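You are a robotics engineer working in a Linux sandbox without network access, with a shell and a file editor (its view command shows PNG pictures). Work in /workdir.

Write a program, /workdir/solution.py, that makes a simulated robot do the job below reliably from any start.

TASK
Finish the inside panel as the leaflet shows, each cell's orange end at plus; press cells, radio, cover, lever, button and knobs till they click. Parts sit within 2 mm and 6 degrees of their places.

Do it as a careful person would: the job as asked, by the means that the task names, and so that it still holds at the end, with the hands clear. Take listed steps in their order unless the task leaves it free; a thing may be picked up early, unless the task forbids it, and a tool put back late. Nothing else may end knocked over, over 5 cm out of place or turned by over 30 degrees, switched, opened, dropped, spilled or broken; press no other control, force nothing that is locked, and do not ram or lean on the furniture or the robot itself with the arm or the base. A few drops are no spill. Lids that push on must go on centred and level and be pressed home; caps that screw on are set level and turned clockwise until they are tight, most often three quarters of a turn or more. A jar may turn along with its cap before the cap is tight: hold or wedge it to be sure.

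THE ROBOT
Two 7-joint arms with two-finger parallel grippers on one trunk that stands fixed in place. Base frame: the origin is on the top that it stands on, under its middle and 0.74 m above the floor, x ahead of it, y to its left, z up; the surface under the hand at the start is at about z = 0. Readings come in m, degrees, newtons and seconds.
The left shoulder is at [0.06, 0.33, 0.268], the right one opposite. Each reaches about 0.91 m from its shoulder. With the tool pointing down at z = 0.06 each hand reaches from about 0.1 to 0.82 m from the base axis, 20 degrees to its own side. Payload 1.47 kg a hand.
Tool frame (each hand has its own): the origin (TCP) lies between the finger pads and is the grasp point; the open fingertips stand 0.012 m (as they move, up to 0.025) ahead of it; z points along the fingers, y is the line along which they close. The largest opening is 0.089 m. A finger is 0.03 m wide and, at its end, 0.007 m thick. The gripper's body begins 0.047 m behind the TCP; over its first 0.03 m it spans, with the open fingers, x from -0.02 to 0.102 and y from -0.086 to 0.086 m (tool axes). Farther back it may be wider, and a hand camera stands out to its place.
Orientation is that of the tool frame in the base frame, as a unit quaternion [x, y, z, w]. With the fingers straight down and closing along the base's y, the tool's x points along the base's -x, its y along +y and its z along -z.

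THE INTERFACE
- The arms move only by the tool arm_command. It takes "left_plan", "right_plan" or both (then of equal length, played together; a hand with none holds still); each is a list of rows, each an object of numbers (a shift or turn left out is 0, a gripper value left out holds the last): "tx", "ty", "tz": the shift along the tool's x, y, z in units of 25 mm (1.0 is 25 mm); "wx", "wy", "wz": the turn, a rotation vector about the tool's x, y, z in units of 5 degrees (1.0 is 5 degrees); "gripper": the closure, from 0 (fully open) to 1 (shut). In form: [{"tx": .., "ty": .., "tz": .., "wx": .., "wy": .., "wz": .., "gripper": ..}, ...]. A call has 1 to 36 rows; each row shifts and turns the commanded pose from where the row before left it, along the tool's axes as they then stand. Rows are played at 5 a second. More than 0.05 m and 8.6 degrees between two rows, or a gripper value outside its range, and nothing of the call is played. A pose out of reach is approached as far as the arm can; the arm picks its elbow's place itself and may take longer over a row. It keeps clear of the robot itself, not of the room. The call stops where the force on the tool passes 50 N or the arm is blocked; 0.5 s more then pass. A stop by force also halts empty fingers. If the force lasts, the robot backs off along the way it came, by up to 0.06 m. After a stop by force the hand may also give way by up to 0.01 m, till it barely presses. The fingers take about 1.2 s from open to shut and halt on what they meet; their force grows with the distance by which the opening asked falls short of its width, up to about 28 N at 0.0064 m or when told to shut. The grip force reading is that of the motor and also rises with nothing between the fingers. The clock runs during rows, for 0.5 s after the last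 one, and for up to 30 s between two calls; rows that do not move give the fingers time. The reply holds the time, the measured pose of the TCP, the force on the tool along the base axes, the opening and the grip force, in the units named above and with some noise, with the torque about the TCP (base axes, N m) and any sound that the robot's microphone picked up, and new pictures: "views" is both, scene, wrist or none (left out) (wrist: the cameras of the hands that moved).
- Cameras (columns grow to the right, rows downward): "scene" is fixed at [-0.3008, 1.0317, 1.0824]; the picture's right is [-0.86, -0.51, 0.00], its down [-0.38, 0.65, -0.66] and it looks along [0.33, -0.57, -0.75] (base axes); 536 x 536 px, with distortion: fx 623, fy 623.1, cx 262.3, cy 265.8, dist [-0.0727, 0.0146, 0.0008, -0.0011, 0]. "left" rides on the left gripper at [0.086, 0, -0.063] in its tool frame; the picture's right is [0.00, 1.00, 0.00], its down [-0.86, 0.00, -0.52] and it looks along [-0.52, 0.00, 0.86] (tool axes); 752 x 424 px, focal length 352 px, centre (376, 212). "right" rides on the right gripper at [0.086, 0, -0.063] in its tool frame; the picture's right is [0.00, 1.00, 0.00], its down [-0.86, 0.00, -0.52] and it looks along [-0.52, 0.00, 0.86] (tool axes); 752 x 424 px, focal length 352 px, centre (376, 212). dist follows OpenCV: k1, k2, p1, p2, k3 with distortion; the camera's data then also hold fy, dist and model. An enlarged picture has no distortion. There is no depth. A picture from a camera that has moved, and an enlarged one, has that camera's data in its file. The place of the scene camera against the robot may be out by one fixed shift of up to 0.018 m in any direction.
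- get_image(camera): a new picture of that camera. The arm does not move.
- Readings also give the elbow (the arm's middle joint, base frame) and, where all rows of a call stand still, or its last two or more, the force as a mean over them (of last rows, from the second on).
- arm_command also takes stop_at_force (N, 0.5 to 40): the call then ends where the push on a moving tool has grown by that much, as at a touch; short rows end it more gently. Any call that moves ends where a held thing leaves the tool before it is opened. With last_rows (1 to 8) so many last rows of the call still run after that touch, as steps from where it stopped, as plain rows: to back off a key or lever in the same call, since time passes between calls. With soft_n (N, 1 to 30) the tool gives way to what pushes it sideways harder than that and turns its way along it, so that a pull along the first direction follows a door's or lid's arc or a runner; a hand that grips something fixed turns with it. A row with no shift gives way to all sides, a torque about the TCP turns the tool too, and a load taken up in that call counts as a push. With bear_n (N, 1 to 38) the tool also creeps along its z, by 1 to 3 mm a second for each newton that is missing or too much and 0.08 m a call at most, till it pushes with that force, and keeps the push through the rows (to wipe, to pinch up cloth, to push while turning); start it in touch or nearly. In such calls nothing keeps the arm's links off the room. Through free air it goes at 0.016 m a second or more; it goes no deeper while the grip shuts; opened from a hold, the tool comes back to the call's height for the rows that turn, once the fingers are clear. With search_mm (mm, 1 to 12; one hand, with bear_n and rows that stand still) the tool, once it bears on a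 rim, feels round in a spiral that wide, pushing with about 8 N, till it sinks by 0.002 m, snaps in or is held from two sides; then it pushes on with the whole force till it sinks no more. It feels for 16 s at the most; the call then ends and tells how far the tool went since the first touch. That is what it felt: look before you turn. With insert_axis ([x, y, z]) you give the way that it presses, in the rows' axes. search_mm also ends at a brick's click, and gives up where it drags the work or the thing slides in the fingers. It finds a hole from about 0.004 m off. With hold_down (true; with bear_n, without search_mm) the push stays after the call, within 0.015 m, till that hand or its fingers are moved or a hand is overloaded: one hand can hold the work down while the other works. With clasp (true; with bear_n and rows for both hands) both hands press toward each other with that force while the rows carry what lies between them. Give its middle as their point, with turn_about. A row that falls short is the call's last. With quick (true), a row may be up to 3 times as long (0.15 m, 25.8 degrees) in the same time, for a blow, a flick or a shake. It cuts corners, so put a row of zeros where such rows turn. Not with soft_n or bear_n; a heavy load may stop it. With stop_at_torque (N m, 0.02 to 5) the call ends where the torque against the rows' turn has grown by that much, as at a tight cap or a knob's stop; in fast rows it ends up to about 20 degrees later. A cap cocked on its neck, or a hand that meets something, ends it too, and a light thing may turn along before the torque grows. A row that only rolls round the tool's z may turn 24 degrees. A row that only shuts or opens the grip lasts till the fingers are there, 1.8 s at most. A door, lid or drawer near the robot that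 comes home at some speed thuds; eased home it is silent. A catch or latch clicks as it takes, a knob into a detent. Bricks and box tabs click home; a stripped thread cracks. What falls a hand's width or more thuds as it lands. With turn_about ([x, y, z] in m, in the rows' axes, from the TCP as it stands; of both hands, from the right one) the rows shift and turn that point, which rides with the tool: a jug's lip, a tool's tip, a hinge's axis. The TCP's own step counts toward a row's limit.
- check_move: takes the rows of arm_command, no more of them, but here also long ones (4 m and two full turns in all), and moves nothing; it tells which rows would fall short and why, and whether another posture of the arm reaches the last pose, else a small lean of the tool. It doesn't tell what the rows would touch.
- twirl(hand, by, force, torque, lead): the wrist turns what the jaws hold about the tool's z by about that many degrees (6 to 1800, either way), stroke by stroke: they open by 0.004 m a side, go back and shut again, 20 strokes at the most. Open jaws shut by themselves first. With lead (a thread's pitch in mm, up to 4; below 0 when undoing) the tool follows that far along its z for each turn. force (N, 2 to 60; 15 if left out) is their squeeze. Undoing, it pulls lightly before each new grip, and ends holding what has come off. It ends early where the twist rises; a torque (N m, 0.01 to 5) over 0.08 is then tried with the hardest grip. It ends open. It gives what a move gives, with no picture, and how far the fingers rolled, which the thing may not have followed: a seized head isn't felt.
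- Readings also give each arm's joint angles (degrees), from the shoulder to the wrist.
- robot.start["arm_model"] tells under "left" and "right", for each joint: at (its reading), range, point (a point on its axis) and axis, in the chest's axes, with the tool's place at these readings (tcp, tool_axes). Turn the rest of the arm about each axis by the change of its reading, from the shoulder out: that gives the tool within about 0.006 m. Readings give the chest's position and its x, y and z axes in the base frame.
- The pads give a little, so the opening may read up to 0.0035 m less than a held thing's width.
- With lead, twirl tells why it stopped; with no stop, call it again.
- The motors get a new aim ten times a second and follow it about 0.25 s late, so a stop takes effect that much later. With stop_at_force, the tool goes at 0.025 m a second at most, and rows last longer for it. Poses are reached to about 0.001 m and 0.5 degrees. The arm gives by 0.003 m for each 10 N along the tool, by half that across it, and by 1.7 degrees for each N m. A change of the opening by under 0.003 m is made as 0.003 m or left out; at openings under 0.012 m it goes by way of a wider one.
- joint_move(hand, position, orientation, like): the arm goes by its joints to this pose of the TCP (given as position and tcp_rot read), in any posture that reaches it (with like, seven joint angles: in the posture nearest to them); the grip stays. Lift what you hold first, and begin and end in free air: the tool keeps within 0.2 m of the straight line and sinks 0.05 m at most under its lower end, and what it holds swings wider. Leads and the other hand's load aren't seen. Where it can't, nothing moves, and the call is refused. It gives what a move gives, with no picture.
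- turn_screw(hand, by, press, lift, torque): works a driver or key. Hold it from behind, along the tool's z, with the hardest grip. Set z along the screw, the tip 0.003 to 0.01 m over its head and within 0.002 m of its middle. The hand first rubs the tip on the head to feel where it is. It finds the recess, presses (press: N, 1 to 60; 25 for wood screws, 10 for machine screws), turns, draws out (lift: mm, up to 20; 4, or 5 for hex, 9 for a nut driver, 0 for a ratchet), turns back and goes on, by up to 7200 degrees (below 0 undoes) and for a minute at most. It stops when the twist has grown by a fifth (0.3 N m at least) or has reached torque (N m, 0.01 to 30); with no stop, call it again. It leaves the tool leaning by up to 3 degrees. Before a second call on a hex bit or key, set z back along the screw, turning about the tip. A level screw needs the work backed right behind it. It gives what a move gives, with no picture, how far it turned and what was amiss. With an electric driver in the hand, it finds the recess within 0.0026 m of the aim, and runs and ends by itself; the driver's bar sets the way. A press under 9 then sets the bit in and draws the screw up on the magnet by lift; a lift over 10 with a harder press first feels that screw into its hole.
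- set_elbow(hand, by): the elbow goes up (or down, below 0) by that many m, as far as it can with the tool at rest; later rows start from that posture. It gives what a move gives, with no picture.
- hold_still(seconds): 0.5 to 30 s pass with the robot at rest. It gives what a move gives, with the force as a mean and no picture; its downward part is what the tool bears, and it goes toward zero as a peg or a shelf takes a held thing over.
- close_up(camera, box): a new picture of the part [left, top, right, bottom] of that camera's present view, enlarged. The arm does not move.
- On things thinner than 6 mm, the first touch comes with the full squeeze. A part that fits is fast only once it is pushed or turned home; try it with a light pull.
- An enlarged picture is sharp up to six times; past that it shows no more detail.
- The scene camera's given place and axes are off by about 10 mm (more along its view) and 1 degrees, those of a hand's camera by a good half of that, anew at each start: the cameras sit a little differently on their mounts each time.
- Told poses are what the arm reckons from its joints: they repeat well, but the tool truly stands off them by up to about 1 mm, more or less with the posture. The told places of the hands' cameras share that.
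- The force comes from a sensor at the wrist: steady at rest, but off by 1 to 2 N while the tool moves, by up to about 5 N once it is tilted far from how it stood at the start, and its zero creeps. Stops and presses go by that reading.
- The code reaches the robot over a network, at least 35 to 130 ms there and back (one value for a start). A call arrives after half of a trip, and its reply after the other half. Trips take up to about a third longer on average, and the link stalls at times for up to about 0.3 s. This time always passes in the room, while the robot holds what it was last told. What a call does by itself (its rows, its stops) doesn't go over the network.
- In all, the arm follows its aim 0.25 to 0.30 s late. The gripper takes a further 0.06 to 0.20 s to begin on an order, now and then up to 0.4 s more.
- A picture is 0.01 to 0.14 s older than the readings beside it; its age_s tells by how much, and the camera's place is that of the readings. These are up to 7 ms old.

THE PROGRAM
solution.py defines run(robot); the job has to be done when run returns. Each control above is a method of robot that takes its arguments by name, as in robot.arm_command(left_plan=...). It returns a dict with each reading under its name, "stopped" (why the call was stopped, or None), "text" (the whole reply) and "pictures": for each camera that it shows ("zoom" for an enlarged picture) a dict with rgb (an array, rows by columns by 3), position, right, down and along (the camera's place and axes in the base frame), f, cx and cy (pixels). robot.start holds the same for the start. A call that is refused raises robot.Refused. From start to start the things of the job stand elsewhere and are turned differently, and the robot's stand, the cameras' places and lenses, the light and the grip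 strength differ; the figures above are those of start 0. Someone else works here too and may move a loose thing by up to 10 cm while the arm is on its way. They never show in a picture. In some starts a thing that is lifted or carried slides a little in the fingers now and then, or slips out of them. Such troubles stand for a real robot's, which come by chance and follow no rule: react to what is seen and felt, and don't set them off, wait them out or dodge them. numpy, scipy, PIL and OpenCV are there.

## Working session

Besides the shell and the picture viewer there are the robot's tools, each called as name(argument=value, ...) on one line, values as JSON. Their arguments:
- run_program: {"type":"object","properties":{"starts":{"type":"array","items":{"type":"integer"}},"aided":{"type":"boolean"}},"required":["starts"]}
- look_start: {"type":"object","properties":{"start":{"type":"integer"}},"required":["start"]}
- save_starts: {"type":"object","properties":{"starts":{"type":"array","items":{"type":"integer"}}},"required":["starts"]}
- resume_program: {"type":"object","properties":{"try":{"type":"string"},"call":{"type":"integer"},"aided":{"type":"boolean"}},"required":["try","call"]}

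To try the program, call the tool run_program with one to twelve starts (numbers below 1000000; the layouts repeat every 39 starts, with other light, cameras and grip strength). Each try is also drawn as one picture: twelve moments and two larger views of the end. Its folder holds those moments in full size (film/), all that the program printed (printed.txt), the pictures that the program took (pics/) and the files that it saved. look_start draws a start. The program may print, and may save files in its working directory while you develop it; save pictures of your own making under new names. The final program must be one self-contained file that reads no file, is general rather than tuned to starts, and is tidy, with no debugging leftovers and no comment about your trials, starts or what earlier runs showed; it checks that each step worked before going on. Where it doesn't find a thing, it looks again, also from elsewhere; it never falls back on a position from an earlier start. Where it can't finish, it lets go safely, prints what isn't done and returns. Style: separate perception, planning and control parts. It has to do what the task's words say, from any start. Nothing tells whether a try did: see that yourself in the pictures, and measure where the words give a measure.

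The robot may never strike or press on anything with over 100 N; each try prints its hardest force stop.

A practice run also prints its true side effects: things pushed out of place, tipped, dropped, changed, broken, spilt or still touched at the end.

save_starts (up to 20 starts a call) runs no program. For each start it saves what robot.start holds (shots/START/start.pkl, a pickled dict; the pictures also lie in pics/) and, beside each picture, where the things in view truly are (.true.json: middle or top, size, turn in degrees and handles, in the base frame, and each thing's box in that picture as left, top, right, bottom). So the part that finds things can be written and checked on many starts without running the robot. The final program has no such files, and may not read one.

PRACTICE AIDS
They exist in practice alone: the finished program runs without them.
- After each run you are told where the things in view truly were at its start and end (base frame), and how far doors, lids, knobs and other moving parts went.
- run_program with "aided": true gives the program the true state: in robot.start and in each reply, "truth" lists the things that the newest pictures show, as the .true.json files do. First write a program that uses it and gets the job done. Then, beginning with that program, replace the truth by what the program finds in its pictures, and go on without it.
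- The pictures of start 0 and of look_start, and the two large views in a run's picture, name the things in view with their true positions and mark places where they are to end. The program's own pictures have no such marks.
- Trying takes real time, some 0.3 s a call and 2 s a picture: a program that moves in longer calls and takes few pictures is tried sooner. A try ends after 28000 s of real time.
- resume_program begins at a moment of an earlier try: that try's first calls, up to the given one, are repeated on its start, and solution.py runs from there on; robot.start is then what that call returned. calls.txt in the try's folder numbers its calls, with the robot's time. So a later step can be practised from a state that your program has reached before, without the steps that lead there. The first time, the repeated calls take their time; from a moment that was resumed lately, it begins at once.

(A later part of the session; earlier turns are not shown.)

```bash
cd /workdir; cat src/c1_fit.py src/d1_grips.py src/d2_room.py
```

```text
# ======================================================================================
# Perception: pictures and the fitting of shapes to them
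# ======================================================================================

class View:
    """A hand camera's picture with the pose of the tool and of the camera (x to the right, y down, z along)."""

    def __init__(self, picture, tcp, mount):
        axes = Rotation.from_matrix(np.array([picture[k] for k in ('right', 'down', 'along')]).T).as_matrix()
        self.tool = pose(tcp, axes @ CAMERA[:3, :3].T)
        self.pose = self.tool @ mount
        self.focal = float(picture['f'])
        self.centre = np.array([picture['cx'], picture['cy']]) - 0.5
        self.rgb = np.asarray(picture['rgb'])
        self.size = np.array(self.rgb.shape[1::-1])
        self.tone = 255 * (self.rgb.astype(np.float32) / 255) ** 0.7
        self.blockers = []

    @property
    def eye(self):
        return self.pose[:3, 3]

    def depth(self, points):
        return (points - self.eye) @ self.pose[:3, 2]

    def project(self, points):
        local = (points - self.eye) @ self.pose[:3, :3]
        return local[..., :2] / np.maximum(local[..., 2:], 1.0) * self.focal + self.centre

    def rays(self, pixels):
        flat = (np.asarray(pixels, float) - self.centre) / self.focal
        return np.concatenate([flat, np.ones_like(flat[..., :1])], axis=-1) @ self.pose[:3, :3].T

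    def on_level(self, pixels, z):
        rays = self.rays(pixels)
        return self.eye + rays * ((z - self.eye[2]) / np.minimum(rays[..., 2:], -1e-3))

    def holds(self, pixels, margin=0.0):
        return ((pixels >= margin) & (pixels <= self.size - 1 - margin)).all(axis=-1)

    def blocked(self, points, skin=-0.5):
        """Whether one of the shapes known to be in the picture hides each point."""
        hidden = np.zeros(len(points), bool)
        for shape, T in self.blockers:
            back = inverse(T)
            hidden |= shape.hides(carry(back, points), carry(back, self.eye), skin)
        return hidden

    @staticmethod
    def sample(image, pixels):
        grid = pixels.reshape(len(pixels), -1, 2).astype(np.float32)
        values = cv2.remap(image, grid[..., 0], grid[..., 1], cv2.INTER_LINEAR, borderMode=cv2.BORDER_REPLICATE)
        return values.reshape(*pixels.shape[:-1], *image.shape[2:])

    def edges_near(self, pixels, normals, reach, keep=5):
        """Offsets (pixels along the normals) and weights of the strongest edges near each pixel."""
        offsets = np.arange(-int(reach) - 4, int(reach) + 4.1, 0.5)
        along = normals[:, ::-1] * [1, -1]
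        lines = pixels[:, None] + offsets[:, None] * normals[:, None]
        profile = sum(self.sample(self.tone, lines + k * along[:, None]) for k in (-2, -1, 0, 1, 2)) / 5
        slope = 2 * norm(ndimage.gaussian_filter1d(profile, 1.4, axis=1, order=1))
        before, here, after = slope[:, 5:-7], slope[:, 6:-6], slope[:, 7:-5]
        broad = ndimage.minimum_filter1d(slope, 13, axis=1)[:, 6:-6]
        strength = np.where((here > before) & (here >= after), np.maximum(here - broad - 1.0, 0), 0)
        place = offsets[6:-6] + 0.25 * (before - after) / np.minimum(before - 2 * here + after, -1e-6)
        best = np.argsort(-strength, axis=1)[:, :keep]
        strength = np.take_along_axis(strength, best, axis=1)
        return np.take_along_axis(place, best, axis=1), strength / (strength + 3.0)


@dataclass
class Fit:
    pose: np.ndarray
    support: float              # share of the edges in sight that the pictures confirm
    outline: float              # the same for the outline alone
    information: np.ndarray     # how firmly the pictures hold the pose


def edge_evidence(view, shape, T, frame, reach, most):
    """For the edge points in sight: how they move with the frame, and the picture's edges near them (mm)."""
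    index, rim = shape.seen_from(carry(inverse(T), view.eye))
    points = carry(T, shape.points[index])
    usable = np.flatnonzero(view.holds(view.project(points), 4) & (view.depth(points) > 20))
    usable = usable[~view.blocked(points[usable])]
    usable = usable[np.linspace(0, len(usable) - 1, min(most, len(usable))).astype(int)]
    index, rim, points = index[usable], rim[usable], points[usable]
    pixels = view.project(points)
    along = view.project(points + shape.tangents[index] @ T[:3, :3].T * 0.1) - pixels
    scale = view.focal / view.depth(points)
    usable = norm(along) > 0.02 * scale
    if usable.sum() < 6:
        return None
    rim, points, pixels, scale = rim[usable], points[usable], pixels[usable], scale[usable]
    normals = unit(along[usable])[:, ::-1] * [1, -1]
    motions = [np.broadcast_to(axis, points.shape) for axis in frame[:3, :3].T]
    motions += [np.radians(np.cross(axis, points - frame[:3, 3])) for axis in frame[:3, :3].T]
    rates = np.array([((view.project(points + 0.01 * m) - pixels) * normals).sum(axis=1) for m in motions]).T
    offsets, weights = view.edges_near(pixels, normals, np.clip(reach * np.median(scale), 3, 70))
    return rates * 100 / scale[:, None], offsets / scale[:, None], weights, 1 / scale, rim


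def fit_shape(sights, start, spread, frame=None, reach=3.0, most=400):
    """Moves a shape until its edges lie on those of the pictures.

    sights lists (view, shape) or (view, shape, offset), the offset leading from the fitted pose to the
    shape's pose in that view. spread tells how far the start may be off along and about the frame's axes.
    """
    spread = np.maximum(np.asarray(spread, float), 1e-4)
    local = np.eye(4) if frame is None else inverse(start) @ frame
    random = np.random.default_rng(0)
    T, total = start, np.zeros(6)
    while True:
        found = [edge_evidence(view, shape, (offset[0] if offset else np.eye(4)) @ T,
                               (offset[0] if offset else np.eye(4)) @ T @ local, 1.5 * reach, most)
                 for view, shape, *offset in sights]
        found = [item for item in found if item]
        if not found:
            return Fit(start, 0.0, 0.0, np.zeros((6, 6)))
        rates, offsets, weights, pixel, rim = (np.concatenate(column) for column in zip(*found))
        fine = np.hypot(0.08, 0.45 * pixel)
        steps = np.zeros((1, 6))
        if reach > 0.5:
            steps = random.normal(size=(400, 6)) * spread
            motion = np.sqrt(((steps @ rates.T) ** 2).mean(axis=1))
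            steps *= np.minimum(1, random.uniform(0.1, 0.8, 400) * reach / np.maximum(motion, 1e-6))[:, None]
            steps[0] = 0
        for width, count in zip(np.geomspace(max(reach / 4, 0.1), max(reach / 12, 0.05), 7), (24, 16, 12, 8, 6, 4, 1)):
            sigma = np.maximum(width, fine)
            error = offsets - (steps @ rates.T)[..., None]
            near = weights * np.exp(-0.5 * (error / sigma[:, None]) ** 2)
            merit = near.max(axis=2).sum(axis=1) - 1.5 * (((total + steps) / spread) ** 2).sum(axis=1)
            best = np.argsort(-merit)[:count]
            steps, error, near = steps[best], error[best], near[best]
            share = near.max(axis=2) / sigma ** 2
            pull = (near ** 3 * error).sum(axis=2) / np.maximum((near ** 3).sum(axis=2), 1e-30)
            information = (rates.T * share[:, None]) @ rates / 3
            gradient = (share * pull) @ rates / 3 - (total + steps) / spread ** 2
            steps = steps + np.linalg.solve(information + np.diag(spread ** -2), gradient[..., None])[..., 0]
        T = T @ local @ twist(steps[0]) @ inverse(local)
        total += steps[0]
        if reach <= 0.35:
            agree = (weights * np.exp(-0.5 * (error[0] / np.hypot(0.15, 1.5 * fine)[:, None]) ** 2)).max(axis=1)
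            return Fit(T, agree.mean(), agree[rim].mean() if rim.any() else 0.0, information[0])
        reach = max(reach / 2.2, 0.35)
# ======================================================================================
# Planning: the ways to hold a part
# ======================================================================================

@dataclass(eq=False)
class Grip:
    tool: np.ndarray            # the tool's pose in the part's frame
    width: float
    cost: float = 0.0


def grips_on(pinch, body, hub, bite):
    """Every way in which the pads cover enough of the pinch's faces while the hand stays off the body."""
    faces = lattice((-pinch.half[0], 0, -pinch.half[1]), (pinch.half[0], 0, pinch.half[1]), 1.5)
    body, hub = carry(inverse(pinch.frame), body), carry(inverse(pinch.frame), hub)
    beside = np.abs(body[:, 1]) - pinch.width / 2
    for angle in pinch.leans:
        lean = turn(Y, angle)
        face, solid = faces @ lean[:3, :3], body @ lean[:3, :3]
        side = np.abs(face[:, 0]).max() + 16
        asides = [sign * (side - inside) for inside in (7, 12, 20, 32) for sign in (1, -1) if side > inside + 4]
        for aside in [0.0] + asides:
            inset = 15 - np.abs(face[:, 0] - aside)
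            under = np.abs(solid[:, 0] - aside) < 17
            in_plate, in_bar = under & (beside > 0.3) & (beside < 11), under & (beside > 7) & (beside < 18)
            deepest = min(solid[in_plate, 2].min(initial=99) - 0.8, solid[in_bar, 2].min(initial=99) + 5,
                          solid[:, 2].min() + 45)
            if inset.max() < 2:
                continue
            first = face[inset >= 2, 2].min()
            for tip in np.unique(np.minimum(first + bite + np.array([0, 1.2, 2.5, 4, 6, 9, 13, 19]), deepest)):
                covered = np.minimum(inset + 1, tip - face[:, 2])
                patch = face[covered >= 0.25 * bite]
                if covered.max() < bite - 0.1 or (span := norm(np.ptp(patch, axis=0))) < 2:
                    continue
                arm = norm((patch.mean(axis=0) - hub @ lean[:3, :3])[[0, 2]])
                cost = 4 * bite / min(covered.max(), 3 * bite) + 8 / min(span, 20) + 0.06 * (arm + abs(aside))
                tool = pinch.frame @ lean @ shift(aside, 0, tip - tip_reach(pinch.width))
                yield Grip(tool, pinch.width, pinch.cost + cost)
                yield Grip(tool @ turn(Z, 180), pinch.width, pinch.cost + cost)


@functools.cache
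def grips_of(kind):
    body = np.r_[kind.filling, kind.shape.points[::3]]
    hub = kind.axis * (kind.filling.mean(axis=0) @ kind.axis)
    grips = (grip for pinch in kind.pinches for grip in grips_on(pinch, body, hub, kind.bite))
    return sorted(grips, key=lambda grip: grip.cost)


def wider(width, by):
    return min(width + by, FULL_GAP)


def side_by_side(giving, taking):
    """Whether a second hand can come and take the part with its grip, and the first one leave."""
    between = inverse(giving.tool) @ taking.tool
    givers = hand_boxes(giving.width, wider(giving.width, 8))
    fingers, rest = hand_skin(taking.width, wider(taking.width, 8))
    for step, backs in ((23, [(0, 0)]), (2, [(0, 0), (0, 15), (0, 40), (15, 0), (40, 0)])):
        for giver_back, taker_back in backs:
            T = shift(z=giver_back) @ between @ shift(z=-taker_back)
            near, far = carry(T, fingers[::step]), carry(T, rest[::step])
            if (box_distance(givers[0], near) < 3 or box_distance(givers[1], near) < 8
                    or box_distance(givers[0], far) < 8 or box_distance(givers[1], far) < 20):
                return False
    return True
# ======================================================================================
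# Planning: free room for the hands and ways for the arms
# ======================================================================================

OTHER = {'left': 'right', 'right': 'left'}
SIDE = {'left': 1, 'right': -1}
JOINT_WEIGHTS = np.array([1, 1, 0.8, 0.8, 0.5, 0.5, 0.3])
GUARD = np.array([14, 26, 32, 26, 26, 26, 26, 0])       # the room that the robot itself keeps round each link


class Relief:
    """The heights of the things on the table, one for each square millimetre."""
    CORNER, SIZE = np.array([-300, -1000]), np.array([1200, 2000])

    def __init__(self, things, finger_room):
        heights = np.zeros(self.SIZE, np.float32)
        for thing in things:
            for solid in thing.shape.solids:
                cells = self.cell(carry(thing.pose, solid.corners))
                (x0, y0), (x1, y1) = cells.min(axis=0), cells.max(axis=0) + 1
                places = np.stack(np.mgrid[x0:x1, y0:y1], axis=-1) + self.CORNER
                heights[x0:x1, y0:y1] = np.maximum(heights[x0:x1, y0:y1], solid.roof(thing.pose, places))
        self.heights = heights
        self.for_fingers = cv2.dilate(heights, np.ones((2 * finger_room + 1,) * 2)) + 0.4
        self.for_body = cv2.dilate(heights, np.ones((13, 13))) + 6

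    def cell(self, points):
        return np.clip((points[..., :2] - self.CORNER + 0.5).astype(int), 0, self.SIZE - 1)

    def over(self, heights, points):
        """How far each point lies above the given heights."""
        cells = self.cell(points)
        return points[..., 2] - heights[cells[..., 0], cells[..., 1]]

    def admits(self, tool, gap, opened, back=60):
        """Whether the hand has room at this pose and on its straight way there."""
        fingers, rest = hand_skin(gap, opened)
        tools = np.array([tool @ shift(z=-way) for way in np.linspace(0, back, 1 if tool[2, 2] < -0.99 else 5)])
        return all(self.over(heights, carry(tools, points)).min() > 0 for heights, points in (
            (self.for_fingers, fingers[::17]), (self.for_body, rest), (self.for_fingers, fingers)))

    def may_admit(self, tools, gaps):
        """A quick first test of many tool poses by their fingertips alone."""
        tips = block((-13.5, 0, 13.5), (-1, 1), (1,)) * np.c_[np.ones(len(gaps)), gaps / 2 + 3, tip_reach(gaps)][:, None]
        return self.over(self.for_fingers, carry(tools, tips)).min(axis=-1) > 0


def hull_planes(thing):
    """The planes of a few simple convex hulls round a thing."""
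    hulls = [thing.shape] if thing.kind else thing.shape.solids
    for hull in hulls:
        planes = getattr(hull, 'planes', ())
        if not 0 < len(planes) <= 10:
            planes = np.c_[np.r_[np.eye(3), -np.eye(3)], np.r_[-hull.corners.max(axis=0), hull.corners.min(axis=0)]]
        yield planes @ inverse(thing.pose)


def load_balls(kind, in_tool):
    """Balls round a part in the fingers."""
    centres = carry(in_tool, lattice(kind.shape.low + 3, kind.shape.high - 3, 25))
    return np.c_[centres, np.full(len(centres), 7)]


class Space:
    """The room of one arm among the things on the table, for one or more postures of the other arm."""

    def __init__(self, arm, on_tool, things, others):
        self.arm, self.on_tool = arm, on_tool
        self.other_centres, radii, links = others
        self.other_radii = radii + GUARD[links]
        hulls = [planes for thing in things if thing.shape is not ARM_FOOT for planes in hull_planes(thing)]
        self.planes = np.concatenate(hulls).astype(np.float32)
        self.firsts = np.cumsum([0] + [len(planes) for planes in hulls[:-1]])

    def clearance(self, postures, hand_too=True):
        """The least free distance for each posture of the other arm and of this; the hand may be left to a relief."""
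        centres, radii, links = self.arm.balls(postures, self.on_tool)
        centres = centres.astype(np.float32)
        moving, hand = (links >= 2) & (hand_too | (links < 7)), links == 7
        heights = centres[:, moving] @ self.planes[:, :3].T + self.planes[:, 3]
        world = np.minimum(np.maximum.reduceat(heights, self.firsts, axis=2).min(axis=2), centres[:, moving, 2])
        least = (world - radii[moving]).min(axis=1)
        for inner, outer, guard in ((links <= 1, links >= 5, 0), (links <= 2, hand, 1), (np.isin(links, (3, 4)), hand, 0)):
            guarded = (radii + guard * GUARD[links])[inner]
            least = np.minimum(least, ball_gap(centres[:, inner], guarded, centres[:, outer], radii[outer]))
        return np.minimum(least, [ball_gap(centres, radii, other[None], self.other_radii) for other in self.other_centres])

    def postures(self, tools):
        """For each tool pose a few postures, shape (n, k, 7), and whether they reach it."""
        arm, tools = self.arm, np.asarray(tools)
        wrists = tools[:, :3, 3] - 200 * tools[:, :3, 2] - arm.foot
        bearing = np.degrees(np.arctan2(wrists[:, 1], wrists[:, 0])) * arm.sense
        styles = np.array([(0, 10, 0, 120, 0, 70, 0), (0, 10, 0, 120, 100, 80, 0), (0, 10, 0, 120, -100, 80, 0),
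                           (50, 20, -50, 140, 0, 60, 0), (-50, 20, 50, 140, 0, 60, 0),
                           (20, -20, -20, 150, 150, -60, 0), (-20, -20, 20, 150, -150, -60, 0)])
        seeds = (styles + bearing[:, None, None] * np.eye(7)[0]).reshape(-1, 7)
        targets = np.repeat(tools, len(styles), axis=0)
        turned = arm.tool(seeds)[:, :3, :3].transpose(0, 2, 1) @ targets[:, :3, :3]
        roll = np.arctan2(turned[:, 1, 0] - turned[:, 0, 1], turned[:, 0, 0] + turned[:, 1, 1])
        seeds[:, 6] = np.degrees(roll) * arm.sense
        postures, reached = arm.solve(targets, seeds)
        return postures.reshape(len(tools), -1, 7), reached.reshape(len(tools), -1)

    def strain(self, postures):
        """How far a posture is from an easy one."""
        return (np.abs(postures[..., 2]) / 60 + np.abs(postures[..., 4]) / 120
                + np.maximum(0, 22 - self.arm.slack(postures)) / 8 + np.maximum(0, 45 - postures[..., 3]) / 15)

    def stands(self, ways, hand_too=False):
        """For each list of tool poses: the postures along it, their cost (infinite where none do), and which
        of the other arm's postures suits them best."""
        ways = np.asarray(ways)
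        postures, usable = self.postures(ways[:, 0])
        which = np.nonzero(usable)[0]
        paths, costs, rests = np.zeros((*ways.shape[:2], 7)), np.full(len(ways), np.inf), np.zeros(len(ways), int)
        if not len(which):
            return paths, costs, rests
        steps, least = [postures[usable]], np.full((len(self.other_centres), len(which)), np.inf)
        for k in range(ways.shape[1]):
            if k:
                step, reached = self.arm.solve(ways[which, k], steps[-1], rounds=10, relax=0)
                least[:, ~reached | (np.abs(step - steps[0]).max(axis=1) > 45)] = 0
                steps.append(step)
            least = np.minimum(least, self.clearance(steps[-1], hand_too))
        steps = np.stack(steps, axis=1)
        tight = np.where(least > 6, np.maximum(0, 30 - least) / 8 + np.arange(len(least))[:, None] / 4, np.inf)
        cost = self.strain(steps).max(axis=1) + tight.min(axis=0)
        for k in np.flatnonzero(cost < np.inf):
            if cost[k] < costs[which[k]]:
                paths[which[k]], costs[which[k]], rests[which[k]] = steps[k], cost[k], tight[:, k].argmin()
        return paths, costs, rests

    def route(self, start, goal, margin=25.0):
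        """Postures to pass, by straight lines in the joints, from start to goal; None if no way is found."""
        ends = np.array([start, goal])
        at_ends = self.clearance(ends)[0]

        def free(postures):
            away = np.abs(postures[:, None] - ends) @ JOINT_WEIGHTS
            return self.clearance(postures)[0] > np.minimum(margin, (at_ends - 2 + away / 2).min(axis=1))

        def open_line(a, b):
            line = np.linspace(a, b, int(np.abs(b - a) @ JOINT_WEIGHTS / 2) + 3)
            places = self.arm.tool(line)[:, :3, 3]
            chord = np.linspace(places[0], places[-1], len(line))
            plain = norm(places - chord).max() < 150 and places[:, 2].min() > places[[0, -1], 2].min() - 35
            return plain and free(line[::6]).all() and free(line).all()

        if open_line(start, goal):
            return [goal]
        random = np.random.default_rng(0)
        shares = np.clip(random.uniform(-0.3, 1.3, (400, 1)), 0, 1)
        scatter = random.uniform(0, 1, (400, 1)) ** 2 * random.normal((0, -25, 0, -15, 0, 15, 0), 30, (400, 7))
        raised, _ = self.arm.solve(np.array([shift(z=z) @ tool for z in (50, 120, 220) for tool in self.arm.tool(ends)]),
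                                   np.tile(ends, (3, 1)), relax=0)
        nodes = np.r_[raised, (raised[::2] + raised[1::2]) / 2, start + shares * (goal - start) + scatter]
        nodes = np.r_[ends, nodes[free(nodes) & (self.arm.slack(nodes) > 4)]]
        lengths, checked = norm((nodes[:, None] - nodes) * JOINT_WEIGHTS) ** 1.1 + 25, set()
        for _ in range(400):
            before = dijkstra(lengths, indices=0, return_predecessors=True)[1]
            path = [1]
            while path[0] > 0:
                path.insert(0, before[path[0]])
            if path[0] < 0:
                break
            for a, b in zip(path, path[1:]):
                if (a, b) not in checked and not open_line(nodes[a], nodes[b]):
                    lengths[a, b] = lengths[b, a] = 0
                    break
                checked.add((a, b))
            else:
                return list(nodes[path[1:]])
        return self.route(start, goal, margin / 2) if margin > 15 else None


def ball_gap(centres, radii, others, other_radii):
    """The least distance between two sets of balls, for each of n pairs of sets."""
    squares = ((centres ** 2).sum(axis=2)[..., None] + (others ** 2).sum(axis=2)[:, None]
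               - 2 * centres @ others.transpose(0, 2, 1))
    return (np.sqrt(np.maximum(squares, 0)) - radii[:, None] - other_radii).min(axis=(1, 2))
```

```bash
cd /workdir; cat src/d3_moves.py src/e1_rig.py
```

```text
# ======================================================================================
# Planning: which hand takes a part, how, and whether it passes it to the other
# ======================================================================================

APPROACH, LIFT, HOVER = 60.0, 55.0, 35.0
EXCHANGE_COST = 7.0


@dataclass(eq=False)
class Stand:
    """One hand at the part: where the part is, and the arm's posture before it goes straight there."""
    hand: str
    grip: Grip
    part: np.ndarray
    opened: float
    before: np.ndarray = None
    rest: np.ndarray = None     # the posture of the other arm meanwhile
    cost: float = 0.0

    @property
    def tool(self):
        return self.part @ self.grip.tool


class Planner:
    def __init__(self, world):
        self.world = world
        self.refused = []       # (hand, tool pose) that turned out not to work

    def rests(self, hand):
        """Postures in which an idle arm is out of the way, the usual one first."""
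        swing = SIDE[hand] * self.world.arms[hand].sense
        return [np.array([swing * out, -20, 0, 120, 0, 80, 0]) for out in (85, 30, 125)]

    def on_tool(self, hand, gap=None):
        load = self.world.loads[hand]
        balls = hand_balls(self.world.gaps[hand] if gap is None else gap)
        return np.r_[balls, load_balls(load.kind, load.in_tool)] if load else balls

    def space(self, hand, rest=None, gap=None):
        other = OTHER[hand]
        rest = self.world.postures[other] if rest is None else rest
        centres, radii, _ = self.world.arms[other].balls(rest[None], self.on_tool(other))
        return Space(self.world.arms[hand], self.on_tool(hand, gap), self.world.things, np.c_[centres[0], radii])

    def allowed(self, hand, tool):
        return not any(hand == whose and all(np.less(apart(tool, bad), (12, 10))) for whose, bad in self.refused)

    def reachable(self, hand, stands, way):
        """Those of the stands that the arm can take up along way(stand), its last pose coming first."""
        done, waiting = [], [stand for stand in stands if self.allowed(hand, stand.tool)
                             and norm(stand.tool[:2, 3] - self.world.arms[hand].foot[:2]) < 900]
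        for extra, rest in enumerate(self.rests(OTHER[hand])):
            if not waiting:
                break
            space = self.space(hand, rest, max(stand.opened for stand in waiting))
            paths, costs = space.stands([way(stand) for stand in waiting])
            done += [replace(stand, hand=hand, before=path[-1], rest=rest, cost=stand.cost + cost + extra / 2)
                     for stand, path, cost in zip(waiting, paths, costs) if cost < np.inf]
            foot = self.world.arms[OTHER[hand]].foot
            waiting = [stand for stand, cost in zip(waiting, costs)
                       if cost == np.inf and norm(stand.tool[:2, 3] - foot[:2]) < 330]
        return sorted(done, key=lambda stand: stand.cost)

    def take_options(self, thing, grips):
        """The grips whose fingertips have room at the part as it lies, as stands, the most promising first."""
        relief = Relief(self.world.besides(thing), finger_room=1.2)
        tools = thing.pose @ np.array([grip.tool for grip in grips])
        tilts = tilt_of(-tools[:, :3, 2])
        usable = (tilts < 65) & relief.may_admit(tools, np.array([grip.width for grip in grips]))
        stands = [Stand('', grips[k], thing.pose, 0.0, cost=grips[k].cost + tilts[k] / 20 + (tilts[k] / 45) ** 4)
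                  for k in np.flatnonzero(usable)]
        return relief, sorted(stands, key=lambda stand: stand.cost)

    def takes(self, relief, options, hands, wanted=lambda stand: True, batch=16):
        """Yields lists of stands in which the hands can take the part, one stand for each way of turning the tool."""
        seen, found = set(), []
        for stand in options:
            key = (stand.grip.tool[:3, :3] * 5).round().astype(int).tobytes()
            if key in seen:
                continue
            width = stand.grip.width
            by = next((by for by in (14, 9, 5) if relief.admits(stand.tool, width, wider(width, by), APPROACH)), 0)
            if by and wanted(stand):
                seen.add(key)
                found.append(replace(stand, opened=wider(width, by), cost=stand.cost + 6 / by))
            if len(found) == batch:
                yield [taken for hand in hands for taken in self.reachable(hand, found, self.way_to_take)]
                found = []
        yield [taken for hand in hands for taken in self.reachable(hand, found, self.way_to_take)]

    @staticmethod
    def way_to_take(stand):
        return [stand.tool, shift(z=LIFT) @ stand.tool, stand.tool @ shift(z=-APPROACH)]

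    def put_options(self, kind, seat, grips):
        """For each grip the stands in which the hand has room while it brings the part to its seat."""
        in_pocket = [thing for thing in self.world.things if thing.shape in (HOUSING, CELL.shape)]
        relief = Relief(self.world.besides(*in_pocket) if kind is CELL else self.world.things, finger_room=0)
        steepest = 5 if kind is CELL else 33
        held, widths = np.array([grip.tool for grip in grips]), np.array([grip.width for grip in grips])
        options = {}
        for part in seat @ kind.turns[::3 if kind is BUTTON else 1]:
            tools = shift(z=kind.loose) @ part @ held
            tilts = tilt_of(-tools[:, :3, 2])
            for k in np.flatnonzero((tilts < steepest) & relief.may_admit(tools, widths)):
                stand = Stand('', grips[k], part, wider(widths[k], 4), cost=grips[k].cost + tilts[k] / 7)
                options.setdefault(grips[k], []).append(stand)
        return relief, options

    def puts(self, kind, relief, stands, hand):
        stands = [stand for stand in stands
                  if relief.admits(shift(z=kind.loose) @ stand.tool, stand.grip.width, stand.opened, 30)]
        return self.reachable(hand, stands, lambda stand: [stand.tool, shift(z=kind.lead + HOVER) @ stand.tool])

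    def best_puts(self, kind, relief, options, hand, count=10):
        """The best stands at the seat for one hand, with grips that differ."""
        stands = sorted(itertools.chain(*options.values()), key=lambda stand: stand.cost)
        found = {}
        for k in range(0, min(len(stands), 480), 60):
            for stand in self.puts(kind, relief, stands[k:k + 60], hand):
                found.setdefault(stand.grip, stand)
            if len(found) >= count:
                break
        return list(found.values())[:3 * count]

    def plan_take(self, thing, seat):
        """The stand in which to take a part so that it can reach its seat, or None."""
        kind, grips = thing.kind, grips_of(thing.kind)
        relief, options = self.take_options(thing, grips)
        at_seat, put_options = self.put_options(kind, seat, grips)

        def fits(stand):
            return any(at_seat.admits(shift(z=kind.loose) @ put.tool, put.grip.width, put.opened, 30)
                       for put in put_options[stand.grip])

        best = None
        direct = sorted((stand for stand in options if stand.grip in put_options),
                        key=lambda stand: stand.cost + min(put.cost for put in put_options[stand.grip]))
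        for takes in itertools.islice(self.takes(relief, direct, OTHER, fits), 8):
            for hand in OTHER:
                mine = {take.grip: take for take in takes if take.hand == hand}
                for put in self.puts(kind, at_seat, [put for grip in mine for put in put_options[grip]], hand):
                    cost = mine[put.grip].cost + put.cost
                    if not best or cost < best.cost:
                        best = replace(mine[put.grip], cost=cost)
            if best:
                break
        if best and best.cost < 2 * grips[0].cost + EXCHANGE_COST + 4:
            return best
        for hand in OTHER:
            for put in self.best_puts(kind, at_seat, put_options, OTHER[hand])[:12]:
                worth = [stand for stand in options if not best or stand.cost + put.cost + EXCHANGE_COST < best.cost]
                for takes in itertools.islice(self.takes(relief, worth[:1500], [hand],
                                                         lambda stand: side_by_side(stand.grip, put.grip)), 4):
                    cost = takes[0].cost + put.cost + EXCHANGE_COST if takes else np.inf
                    if cost < (best.cost if best else np.inf):
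                        best = replace(takes[0], cost=cost)
                    if takes:
                        break
        return best

    def plan_put(self, hand, seat):
        """The stand in which this hand brings its load to the seat, or None."""
        load = self.world.loads[hand]
        grip = Grip(inverse(load.in_tool), load.width)
        relief, options = self.put_options(load.kind, seat, [grip])
        return next(iter(self.puts(load.kind, relief, options.get(grip, []), hand)), None)

    def plan_exchange(self, hand, seat):
        """Two stands, the giver's and the taker's, that bring the load nearer to its seat; or None."""
        load, other = self.world.loads[hand], OTHER[hand]
        giving, grips = Grip(inverse(load.in_tool), load.width), grips_of(load.kind)
        relief, options = self.put_options(load.kind, seat, grips)
        beside = {grip: options[grip] for grip in list(options)[:600] if side_by_side(giving, grip)}
        final = (put.grip for put in self.best_puts(load.kind, relief, beside, other))

        def interim():
            returns = self.best_puts(load.kind, relief, options, hand)[:8]
            return (grip for grip in grips[:6000] if side_by_side(giving, grip)
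                    and any(side_by_side(grip, put.grip) for put in returns))

        for takings in (lambda: final, interim):
            for taking in itertools.islice(takings(), 6):
                if stands := self.meeting(hand, giving, taking):
                    return stands
        return None

    def meeting(self, hand, giving, taking):
        """Where in the air two hands can hold a part together."""
        other, random = OTHER[hand], np.random.default_rng(len(self.refused))
        parts = np.tile(np.eye(4), (6000, 1, 1))
        parts[:, :3, :3] = Rotation.random(len(parts), random_state=random).as_matrix()
        parts[:, :3, 3] = random.uniform((200, -200, 130), (360, 200, 300), (len(parts), 3))
        ease = sum((parts @ grip.tool)[:, :3, 2] @ (0.3, -0.8 * SIDE[whose], -1)
                   for whose, grip in ((hand, giving), (other, taking)))
        parts = parts[np.argsort(-ease)[:150]]
        paths, costs = {}, parts[:, 2, 3] / 100
        for whose, grip in ((hand, giving), (other, taking)):
            space = self.space(whose, self.rests(OTHER[whose])[0], wider(grip.width, 10))
            ways = [[part @ grip.tool, part @ grip.tool @ shift(z=-APPROACH)] for part in parts]
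            paths[whose], cost = space.stands(ways, hand_too=True)
            costs = costs + np.where([self.allowed(whose, way[0]) for way in ways], cost, np.inf)
        for k in np.argsort(costs)[:np.isfinite(costs).sum()]:
            balls = [self.world.arms[whose].balls(paths[whose][k][:1], hand_balls(FULL_GAP)) for whose in (hand, other)]
            if all(ball_gap(centres[:, links < 7], radii[links < 7], *rest[:2]) > 30
                   for (centres, radii, links), rest in (balls, balls[::-1])):
                return (Stand(hand, giving, parts[k], wider(giving.width, 8), paths[hand][k][0], self.rests(other)[0]),
                        Stand(other, taking, parts[k], wider(taking.width, 8), paths[other][k][1]))
        return None
# ======================================================================================
# Control: the robot's commands
# ======================================================================================

class Setback(Exception):
    """A step did not go as planned; it may be tried again."""


class Rig:
    """The robot in millimetres and poses. It keeps the world's record of the arms up to date."""

    def __init__(self, robot, world):
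        self.robot, self.world = robot, world
        self.mounts = {hand: CAMERA for hand in OTHER}
        self.readings = {}
        self.note(robot.start)

    def note(self, reply):
        self.readings.update(reply)
        for hand in OTHER:
            self.world.postures[hand] = np.array(self.readings[f'{hand}_joint angles'], float)
            self.world.gaps[hand] = float(np.clip(self.readings[f'{hand}_finger_gap'] * 1000, 0, FULL_GAP))

    def call(self, control, **arguments):
        try:
            reply = getattr(self.robot, control)(**arguments)
        except self.robot.Refused as refusal:
            raise Setback(f'the robot refused {control}: {refusal}') from None
        self.note(reply)
        return reply

    def tool(self, hand):
        rotation = Rotation.from_quat(self.readings[f'{hand}_tcp_rot']).as_matrix()
        return pose(np.array(self.readings[f'{hand}_position']) * 1000, rotation)

    def force(self, hand):
        return np.array(self.readings[f'{hand}_contact_force'], float)

    @staticmethod
    def rows(start, target, step):
        """Rows that lead straight from one pose to another, each of at most step mm."""
        way = untwist(inverse(start) @ target)
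        count = int(max(norm(way[:3]) / step, norm(way[3:]) / min(step, 8))) + 1
        poses = [start @ twist(way * k / count) for k in range(count + 1)]
        return [dict(zip(('tx', 'ty', 'tz', 'wx', 'wy', 'wz'), (untwist(inverse(a) @ b) / np.repeat((25, 5), 3)).tolist()))
                for a, b in zip(poses, poses[1:])]

    def play(self, hand, rows, **options):
        for k in range(0, len(rows), 36):
            reply = self.call('arm_command', **{f'{hand}_plan': rows[k:k + 36]}, **options)
            if reply['stopped']:
                break
        return reply

    def slide(self, hand, target, step=20.0, pause=0, **options):
        return self.play(hand, self.rows(self.tool(hand), target, step) + [{}] * pause, **options)

    def set_gap(self, hand, gap, pause=0):
        return self.play(hand, [{'gripper': float(np.clip(1 - gap / FULL_GAP, 0, 1))}] + [{}] * pause)

    def swing(self, hand, posture, halvings=2):
        """Goes straight in the joints; a way that the robot refuses as a whole is gone in halves."""
        tool = self.world.arms[hand].tool(posture)
        try:
            return self.call('joint_move', hand=hand, position=(tool[:3, 3] / 1000).tolist(), like=posture.tolist(),
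                             orientation=Rotation.from_matrix(tool[:3, :3]).as_quat().tolist())
        except Setback:
            if not halvings:
                raise
        reply = self.swing(hand, (self.world.postures[hand] + posture) / 2, halvings - 1)
        return reply if reply['stopped'] else self.swing(hand, posture, halvings - 1)

    def look(self, hand, points=None, margin=4.0):
        """A picture from the hand's camera, enlarged to show the given points with a margin round them."""
        if points is None:
            picture = self.call('get_image', camera=hand)['pictures'][hand]
        else:
            local = carry(inverse(self.tool(hand) @ self.mounts[hand]), points)
            depth = np.maximum(local[:, 2:], 20)
            pixels = np.concatenate([(local[:, :2] + side * margin) / depth for side in (1, -1)]) * FOCAL + PICTURE / 2
            low, high = np.clip([pixels.min(axis=0), pixels.max(axis=0)], 0, PICTURE)
            half = PICTURE / 2 * np.clip(((high - low) / PICTURE).max(), 1 / 6, 1)
            middle = np.clip((low + high) / 2, half, PICTURE - half)
            box = np.r_[middle - half, middle + half].round().astype(int).tolist()
            picture = self.call('close_up', camera=hand, box=box)['pictures']['zoom']
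        return View(picture, self.tool(hand)[:3, 3], self.mounts[hand])
```

```bash
cd /workdir; cat dev/lib.py dev/truth.py dev/t_plan.py dev/x0.py dev/x1.py dev/build.sh dev/mont.py; ls runs; ls shots/0 shots/0/pics
```

```text
import pickle,glob,sys,os,time
for _f in sorted(glob.glob('/workdir/src/*.py')): exec(compile(open(_f).read(),_f,'exec'))
np.set_printoptions(precision=2,suppress=True,linewidth=170)
def loadp(f): return pickle.load(open(f,'rb'))
def draw(view,shape,T,im=None,col=(0,255,0),sc=1,gamma=.7):
    if im is None:
        im=(255*(view.rgb/255.)**gamma).astype(np.uint8)[:,:,::-1].copy()
        if sc!=1: im=cv2.resize(im,None,fx=sc,fy=sc,interpolation=cv2.INTER_CUBIC)
    i,rim=shape.seen_from(carry(inverse(T),view.eye));P=carry(T,shape.points[i]);P=P[~view.blocked(P)]
    for u in (view.project(P)+.5)*sc-.5:
        u=np.round(u).astype(int)
        if 0<=u[0]<im.shape[1] and 0<=u[1]<im.shape[0]: im[u[1],u[0]]=col
    return im
def tile(ims,cols,out='/workdir/dev/m1.png'):
    H=max(i.shape[0] for i in ims);W=max(i.shape[1] for i in ims);rows=-(-len(ims)//cols)
    M=np.zeros((rows*H,cols*W,3),np.uint8)
    for k,im in enumerate(ims): M[k//cols*H:k//cols*H+im.shape[0],k%cols*W:k%cols*W+im.shape[1]]=im
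    cv2.imwrite(out,M)
def label(im,t): cv2.putText(im,str(t),(3,14),0,.45,(0,255,255),1);return im
def vload(f):
    d=loadp(f if f.endswith('pkl') else glob.glob(f+'*.pkl')[0]);v=View.__new__(View)
    v.tool,v.pose,v.focal,v.centre,v.rgb=d['tool'],d['pose'],d['focal'],d['centre'],d['rgb'];v.size=np.array(v.rgb.shape[1::-1])
    v.tone=255*(v.rgb.astype(np.float32)/255)**.7;v.hand=d['hand'];v.readings=d['readings']
    v.blockers=[(finger_shape(round(1000*d['readings'][v.hand+'_finger_gap'])),v.tool)];return v
def refine(fn,p,V,Ts,fixed=(),rounds=4,spread=(1,1,1,.25,.25,.25),first=2.5):
    p=dict(p);S=fn(p);keys=[k for k in p if k not in fixed]
    def merit(S,sg):
        tot=0;n=0
        for v,T in zip(V,Ts):
            e=edge_evidence(v,S,T,T,1.2,900)
            if e: tot+=(e[2]*np.exp(-.5*(e[1]/np.hypot(sg,.5*e[3])[:,None])**2)).max(1).mean();n+=1
        return tot/n
    for r in range(rounds):
        Ts=[fit_shape([(v,S)],T,spread,frame=T@shift(*S.middle),reach=first if r==0 else .8).pose for v,T in zip(V,Ts)]
        for k in keys:
            st=[.5,.25,.12,.06][r];sg=[.25,.15,.1,.08][r]
            c=[p[k]+d*st for d in((0,-1,1,-2,2)+((-3,3,-4,4,-6,6) if r==0 else ())) if p[k]+d*st>0 or p[k]<=0]
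            m=[merit(fn({**p,k:x}),sg) for x in c];m[0]+=.0015
            p[k]=c[int(np.argmax(m))]
        S=fn(p)
    print({k:round(v,2) for k,v in p.items()},round(merit(S,.1),2));print('   ',[untwist(T).round(1).tolist() for T in Ts])
    return [draw(v,S,T,gamma=.55) for v,T in zip(V,Ts)]
TRUTH_KINDS={'radio module':RADIO,'cell carrier':CARRIER,'alkaline cell':CELL,'cell cover':COVER,'return spring cassette':CASSETTE,'lever spindle':SPINDLE,'paddle lever':LEVER,'lever button':BUTTON,'privacy turn knob':RED_KNOB,'thumb turn knob':BLACK_KNOB}
def truth_things(items):
    """rough Things from truth records (dev only)"""
    out=[]
    for t in items:
        if 'centre' not in t: continue
        c=np.array(t['centre'])*1000;R=turn(Z,t['yaw']+90);n=t['name'];tilt=t.get('tilt',0)
        if n=='inside panel housing':
            T=shift(c[0],c[1],HOUSING_TOP)@R;out+=[Thing(HOUSING,T),Thing(FIXTURE,T)]
        elif n=='inside panel leaflet': out.append(Thing(EASEL,shift(c[0],c[1],0)@R))
        elif n=='lever parts board': out.append(Thing(PARTS_BOARD,shift(c[0],c[1],0)@R))
        elif n=='cell board': out.append(Thing(CELL_BOARD,shift(c[0],c[1],0)@R))
        elif n in TRUTH_KINDS:
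            k=TRUTH_KINDS[n]
            if k is RADIO: R=R@turn(X,-tilt)
            elif k is not CELL: R=R@turn(X,tilt)
            T=shift(*c)@R@shift(*-k.shape.middle)
            low=carry(T,k.shape.corners)[:,2].min()
            foot=t['foot_top_z'][0]*1000
            if tilt and k is not CELL: T=shift(z=(5 if 3<foot<8 and k is not LEVER else 0)-low)@T
            out.append(Thing(k.shape,T,k))
    return out
def saved_truth(n):
    import json
    T={}
    for f in sorted(glob.glob(f'/workdir/shots/{n}/pics/*.true.json')):
        for t in json.load(open(f))['things']: T[t['name'],tuple(np.round(t.get('centre',[0])[:2],2))]=t
    return list(T.values())
exec(open('/workdir/dev/lib.py').read());exec(open('/workdir/dev/truth.py').read())
for n in map(int,sys.argv[1:]):
    st=loadp(f'shots/{n}/start.pkl');W=World(st);W.things+=truth_things(saved_truth(n))
    W.housing=next(t for t in W.things if t.shape is HOUSING)
    for h in OTHER: W.postures[h]=np.array(st[h+'_joint angles']);W.gaps[h]=88
    P=Planner(W);line=f'{n} H{W.housing.pose[:2,3].round().tolist()}'
    for k in STEPS:
        for seat in k.seats:
            S=W.housing.pose@seat
            if not W.loose(k): W.things.append(Thing(k.shape,S,k,True));line+=f' | {k.name[:4]} unseen';continue
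            th=W.loose(k)[0];t=time.time();b=P.plan_take(th,S)
            line+=f' | {k.name[:4]} '+(f'{b.hand[0].upper()} c{b.cost:.0f} t{tilt_of(-b.tool[:3,2]):.0f} w{b.grip.width:.0f}' if b else f'NONE {th.middle.round()}')+f' {time.time()-t:.0f}s'
            th.pose=S;th.home=True
    print(line,flush=True)
import pickle,time
np.set_printoptions(precision=2,suppress=True,linewidth=200)
MOUNT0={'left':CAMERA@twist(np.array([-.16,.8,8.3,.12,-.05,-.41])),'right':CAMERA@twist(np.array([-1.9,1.15,-6.1,-.32,.08,.19]))}
def draw(view,shape,T,im=None,col=(0,255,0),gamma=.6):
    if im is None: im=(255*(view.rgb/255.)**gamma).astype(np.uint8)[:,:,::-1].copy()
    i,rim=shape.seen_from(carry(inverse(T),view.eye));P=carry(T,shape.points[i]);P=P[~view.blocked(P)]
    for u in view.project(P):
        u=np.round(u).astype(int)
        if 0<=u[0]<im.shape[1] and 0<=u[1]<im.shape[0]: im[u[1],u[0]]=col
    return im
class X_:
    def __init__(s,robot,truth):
        s.W=World(robot.start if 'arm_model' in robot.start else pickle.load(open('/workdir/shots/0/start.pkl','rb')));s.R=Rig(robot,s.W);s.P=Planner(s.W);s.n=0
        s.W.things+=truth_things(truth)+[Thing(CELL_BOARD,shift(105.6,-74,0)@turn(Z,7))];s.W.housing=next(t for t in s.W.things if t.shape is HOUSING);s.R.mounts=dict(MOUNT0)
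    def say(s,tag,h,o):
        r=s.R.readings
        print(f"[{r['clock']}] {tag} {h[0]} p",s.R.tool(h)[:3,3],'gap',round(s.W.gaps[h],1),'F',s.R.force(h),(o['stopped'] or '')[:14]+(o['stopped'] or '').partition('):')[2][:25],{k:str(v)[:200] for k,v in o.items() if not k.startswith(('left','right','chest','stopped')) and k not in('pictures','text','stopped','clock','truth')} or '',flush=True)
    def probe(s,h,most=30,step=1.0,n=30):
        for k in range(n):
            o=s.R.play(h,[dict(tz=step/25),{},{}])
            print('   probe',s.height(h) if s.W.loads[h] else '','tip',round(s.R.tool(h)[2,3]-tip_reach(s.W.gaps[h])-s.H[2,3],2),'gap',round(s.W.gaps[h],1),'F',s.R.force(h),o.get('heard',''),o['stopped'] or '',flush=True)
            if s.R.force(h)[2]>most or o['stopped']: break
        s.R.play(h,[dict(tz=-.3*s.R.force(h)[2]/25),{},{}]);print('   eased',s.R.force(h),s.height(h) if s.W.loads[h] else '')
    def home(s,k,seat=0,th=None):
        th=th or s.W.loose(k)[0];th.pose=s.W.housing.pose@k.seats[seat];th.home=True
    def goto(s,h,q):
        way=s.P.space(h).route(s.W.postures[h],q)
        if way is None: raise Setback('no route')
        for w in way:
            o=s.R.swing(h,w)
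            if o['stopped']: s.say('swing',h,o)
    def stand(s,st):
        o=OTHER[st.hand]
        if st.rest is not None and np.abs(s.W.postures[o]-st.rest).max()>25: s.goto(o,st.rest)
        s.goto(st.hand,st.before)
    def slide(s,h,T,tag='slide',**k):
        o=s.R.slide(h,T,**k);s.say(tag+f' err {untwist(inverse(T)@s.R.tool(h))}',h,o);return o
    def gap(s,h,g,**k):
        o=s.R.set_gap(h,g,**k);s.say(f'gap {g:.1f}',h,o);return o
    def look(s,h,pts,name,margin=4,skip=()):
        v=s.R.look(h,pts,margin);s.n+=1;v.name=f'v{s.n:02d}_{name}'
        v.blockers=[(finger_shape(round(s.W.gaps[k])),v.tool if k==h else s.R.tool(k)) for k in OTHER]
        v.blockers+=[(t.shape,t.pose) for t in s.W.things if t.kind and t not in skip]
        pickle.dump(dict(rgb=v.rgb,tool=v.tool,pose=v.pose,focal=v.focal,centre=v.centre,hand=h,readings={k:x for k,x in s.R.readings.items() if k!='pictures'}),open(v.name+'.pkl','wb'))
        return v
    def fit(s,v,shape,T,spread,reach=4,frame=None,im=None):
        F=fit_shape([(v,shape)],T,spread,frame if frame is not None else shift(*carry(T,shape.middle)),reach)
        print('   fit',v.name,'moved',untwist(inverse(T)@F.pose),'support',round(F.support,2),round(F.outline,2),flush=True)
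        v.im=draw(v,shape,F.pose,getattr(v,'im',None));cv2.imwrite(v.name+'.png',v.im);return F
    def take(s,th,seat):
        st=s.P.plan_take(th,seat);h=st.hand;print('TAKE',th.kind.name,h,'cost',round(st.cost,1),'w',st.grip.width,untwist(st.grip.tool))
        s.stand(st);s.gap(h,st.opened)
        v=s.look(h,carry(th.pose,th.shape.corners),'pre_'+th.kind.name[:4],8,[th])
        th.pose=s.fit(v,th.shape,th.pose,[3,3,.3 if th.kind is not LEVER else 2,.5,.5,3],6).pose
        T=th.pose@st.grip.tool
        s.slide(h,T@shift(z=-12));s.slide(h,T,stop_at_force=8,step=4);s.gap(h,0)
        assert abs(s.W.gaps[h]-st.grip.width)<2.5
        s.W.things.remove(th);s.W.loads[h]=Load(th.kind,inverse(s.R.tool(h))@th.pose,st.grip.width)
        s.slide(h,shift(z=LIFT)@s.R.tool(h),'lift',pause=1);s.inhand(h);return h
    def inhand(s,h,by=None):
        L=s.W.loads[h];T=s.R.tool(h)@L.in_tool
        v=s.look(by or h,carry(T,L.kind.shape.corners),'in_'+L.kind.name[:4],6)
        tool=s.R.tool(h) if by else v.tool
        F=s.fit(v,L.kind.shape,tool@L.in_tool,[1.5,1.5,1.5,1,3,2] if by else [1,.5,1,.5,3,2],3,frame=tool@shift(z=20))
        if not by: L.in_tool=inverse(v.tool)@F.pose
        return F.pose
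    def exchange(s,h,seat):
        g,t=s.P.plan_exchange(h,seat);o=t.hand;L=s.W.loads[h];print('EXCHANGE',untwist(g.part),'taker',t.grip.width,untwist(t.grip.tool))
        s.stand(g);s.gap(o,t.opened);s.stand(t);s.R.play(o,[{}])
        part=s.inhand(h,o);T=part@t.grip.tool
        s.slide(o,T@shift(z=-25));s.slide(o,T,stop_at_force=8,step=4);s.gap(o,0);print('giver F',s.R.force(h))
        s.W.loads[o]=Load(L.kind,inverse(s.R.tool(o))@part,t.grip.width);s.W.loads[h]=None
        s.gap(h,g.opened);s.slide(h,s.R.tool(h)@shift(z=-APPROACH));s.inhand(o);return o
    def hover(s,h,seat):
        st=s.P.plan_put(h,seat);L=s.W.loads[h];k=L.kind;s.stand(st)
        rel=inverse(s.W.housing.pose)@st.part;H=s.W.housing.pose
        for up in(k.lead+14,):
            s.slide(h,shift(z=up)@H@rel@inverse(L.in_tool),pause=2)
            v=s.look(h,np.r_[carry(s.R.tool(h)@L.in_tool,k.shape.corners),carry(H@rel,k.shape.corners),carry(H,block((-35,35),(rel[1,3],),(0,)))],'hover_'+k.name[:4],6)
            F=s.fit(v,k.shape,v.tool@L.in_tool,[1,.5,1,.5,3,2],2,frame=v.tool@shift(z=20));L.in_tool=inverse(v.tool)@F.pose
            v.blockers.append((k.shape,F.pose))
            H=s.fit(v,HOUSING,H,[2,2,.7,.1,.1,.4],3,frame=H@shift(y=rel[1,3])).pose
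        s.part=H@rel;T=shift(z=k.lead+3)@s.part@inverse(L.in_tool);s.slide(h,T,pause=1,step=10);s.slide(h,T,pause=1)
        s.H=H
    def height(s,h): return (inverse(s.H)@s.R.tool(h)@s.W.loads[h].in_tool)[:3,3]
    def push(s,h,forces,depth=45):
        for f in forces:
            o=s.slide(h,shift(z=-depth if f==forces[0] else -15)@s.R.tool(h),f'push {f}',step=2,stop_at_force=f)
            print('     part at',s.height(h) if s.W.loads[h] else None,'tip z',s.R.tool(h)[2,3]-tip_reach(s.W.gaps[h])-s.H[2,3])
    def leave(s,h,by=6):
        L=s.W.loads[h];T=s.R.tool(h)@L.in_tool;s.gap(h,L.width+by);s.W.loads[h]=None
        th=Thing(L.kind.shape,T,L.kind,True);s.W.things.append(th)
        s.slide(h,shift(z=55)@s.R.tool(h),pause=1)
        v=s.look(h,carry(T,th.shape.corners),'after_'+L.kind.name[:4],12,[th]);cv2.imwrite(v.name+'.png',draw(v,th.shape,T));return th
    def save(s): pickle.dump(dict(things=[(t.kind.name,t.pose,t.home) for t in s.W.things if t.kind]),open('state.pkl','wb'))
def run(robot):
    import json,traceback,re
    x=X_(robot,json.load(open('/workdir/shots/0/pics/000_scene.true.json'))['things']);W=x.W;P=x.P
    rnd=np.random.default_rng(2);recs=[]
    h='right';o='left';A=W.arms[h]
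    x.goto(o,P.rests(o)[1])
    def row(a,b): return dict(zip(('tx','ty','tz','wx','wy','wz'),(untwist(inverse(a)@b)/np.repeat((25,5),3)).tolist()))
    for kind,goal,place,bs in(('other',W.arms[o].foot,(150,150,150),(-115,-10)),('mast',np.zeros(3),(220,0,150),(-90,60))):
        paths,c=P.space(h).stands([[shift(*place)@turn(Z,-90 if kind=='other' else 0)@turn(X,180)]],True);x.goto(h,paths[0,0]);print(W.postures[h])
        if kind=='mast':
            x.R.set_gap(h,88)
            for k,(yaw,p) in enumerate(((0,(230,0,150)),(-60,(120,-150,150)))):
                x.slide(h,shift(*p)@turn(Z,yaw)@turn(X,180));v=x.look(h,None,'mast');cv2.imwrite(v.name+'.png',v.rgb[:,:,::-1])
            x.slide(h,shift(*place)@turn(X,180))
        for gap in(12,36):
            x.R.set_gap(h,gap);t0=time.time()
            for n in range(70 if kind=='other' else 35):
                b=rnd.uniform(*bs);d=turn(Z,b)[:3,0]
                R=turn(np.cross(Z,turn(Z,b+rnd.normal(0,30))[:3,0]),rnd.choice([0,15,30,30,45,45,60]))@turn(Z,b+rnd.choice([0,0,0,180,180,90,-90])+rnd.normal(0,15))@turn(X,180)
                T0=shift(*(goal+d*185+Z*rnd.uniform(4,20)))@R@shift(z=-tip_reach(gap))
                Ts=[x.R.tool(h),T0]+[shift(*(-d*4*k))@T0 for k in range(1,35)]
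                try: rep=robot.check_move(right_plan=[row(a,c) for a,c in zip(Ts,Ts[1:])])
                except Exception as e: print(e);continue
                m=re.search(r'\(row (\d+): ([^;]*); short by ([\d.]+)',rep['text'])
                if m:
                    k=int(m.group(1));recs.append(dict(kind=kind,gap=W.gaps[h],k=k,T=shift(*(d*float(m.group(3))*1000))@Ts[k],why=m.group(2),text=rep['text'],postures=dict(W.postures)))
                else: print(rep['text'])
            print(kind,gap,time.time()-t0,flush=True);pickle.dump(recs,open('recs.pkl','wb'))
#!/bin/bash
# usage: build.sh [extra dev files]  -> solution.py
cd /workdir
python3 - "$@" <<'PY'
import glob,sys
parts=[open(f).read().rstrip('\n') for f in sorted(glob.glob('src/*.py'))+sys.argv[1:]]
open('solution.py','w').write('\n\n\n'.join(parts)+'\n')
PY
python3 -m py_compile solution.py && wc -l solution.py
import sys,cv2,numpy as np
# usage: mont.py out cols scale files...
out,cols,sc=sys.argv[1],int(sys.argv[2]),float(sys.argv[3])
ims=[]
for f in sys.argv[4:]:
    im=cv2.imread(f)
    if sc!=1: im=cv2.resize(im,None,fx=sc,fy=sc,interpolation=cv2.INTER_AREA)
    cv2.putText(im,f.split('/')[-1][:-4],(3,14),0,.5,(0,255,255),1);ims.append(im)
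H=max(i.shape[0] for i in ims);W=max(i.shape[1] for i in ims)
rows=-(-len(ims)//cols)
M=np.zeros((rows*H,cols*W,3),np.uint8)
for k,im in enumerate(ims): M[k//cols*H:k//cols*H+im.shape[0],k%cols*W:k%cols*W+im.shape[1]]=im
cv2.imwrite(out,M)
002_start1
004_start0
005_start0
006_start0
007_start0
008_start0
009_start0
010_start0
011_start0
012_start0
013_start0
014_start0
015_start0
016_start0
017_start0
018_start0
019_start0
020_start0
shots/0:
pics
start.pkl

shots/0/pics:
000_left.json
000_left.png
000_left.true.json
000_right.json
000_right.png
000_right.true.json
000_scene.json
000_scene.png
000_scene.true.json
```

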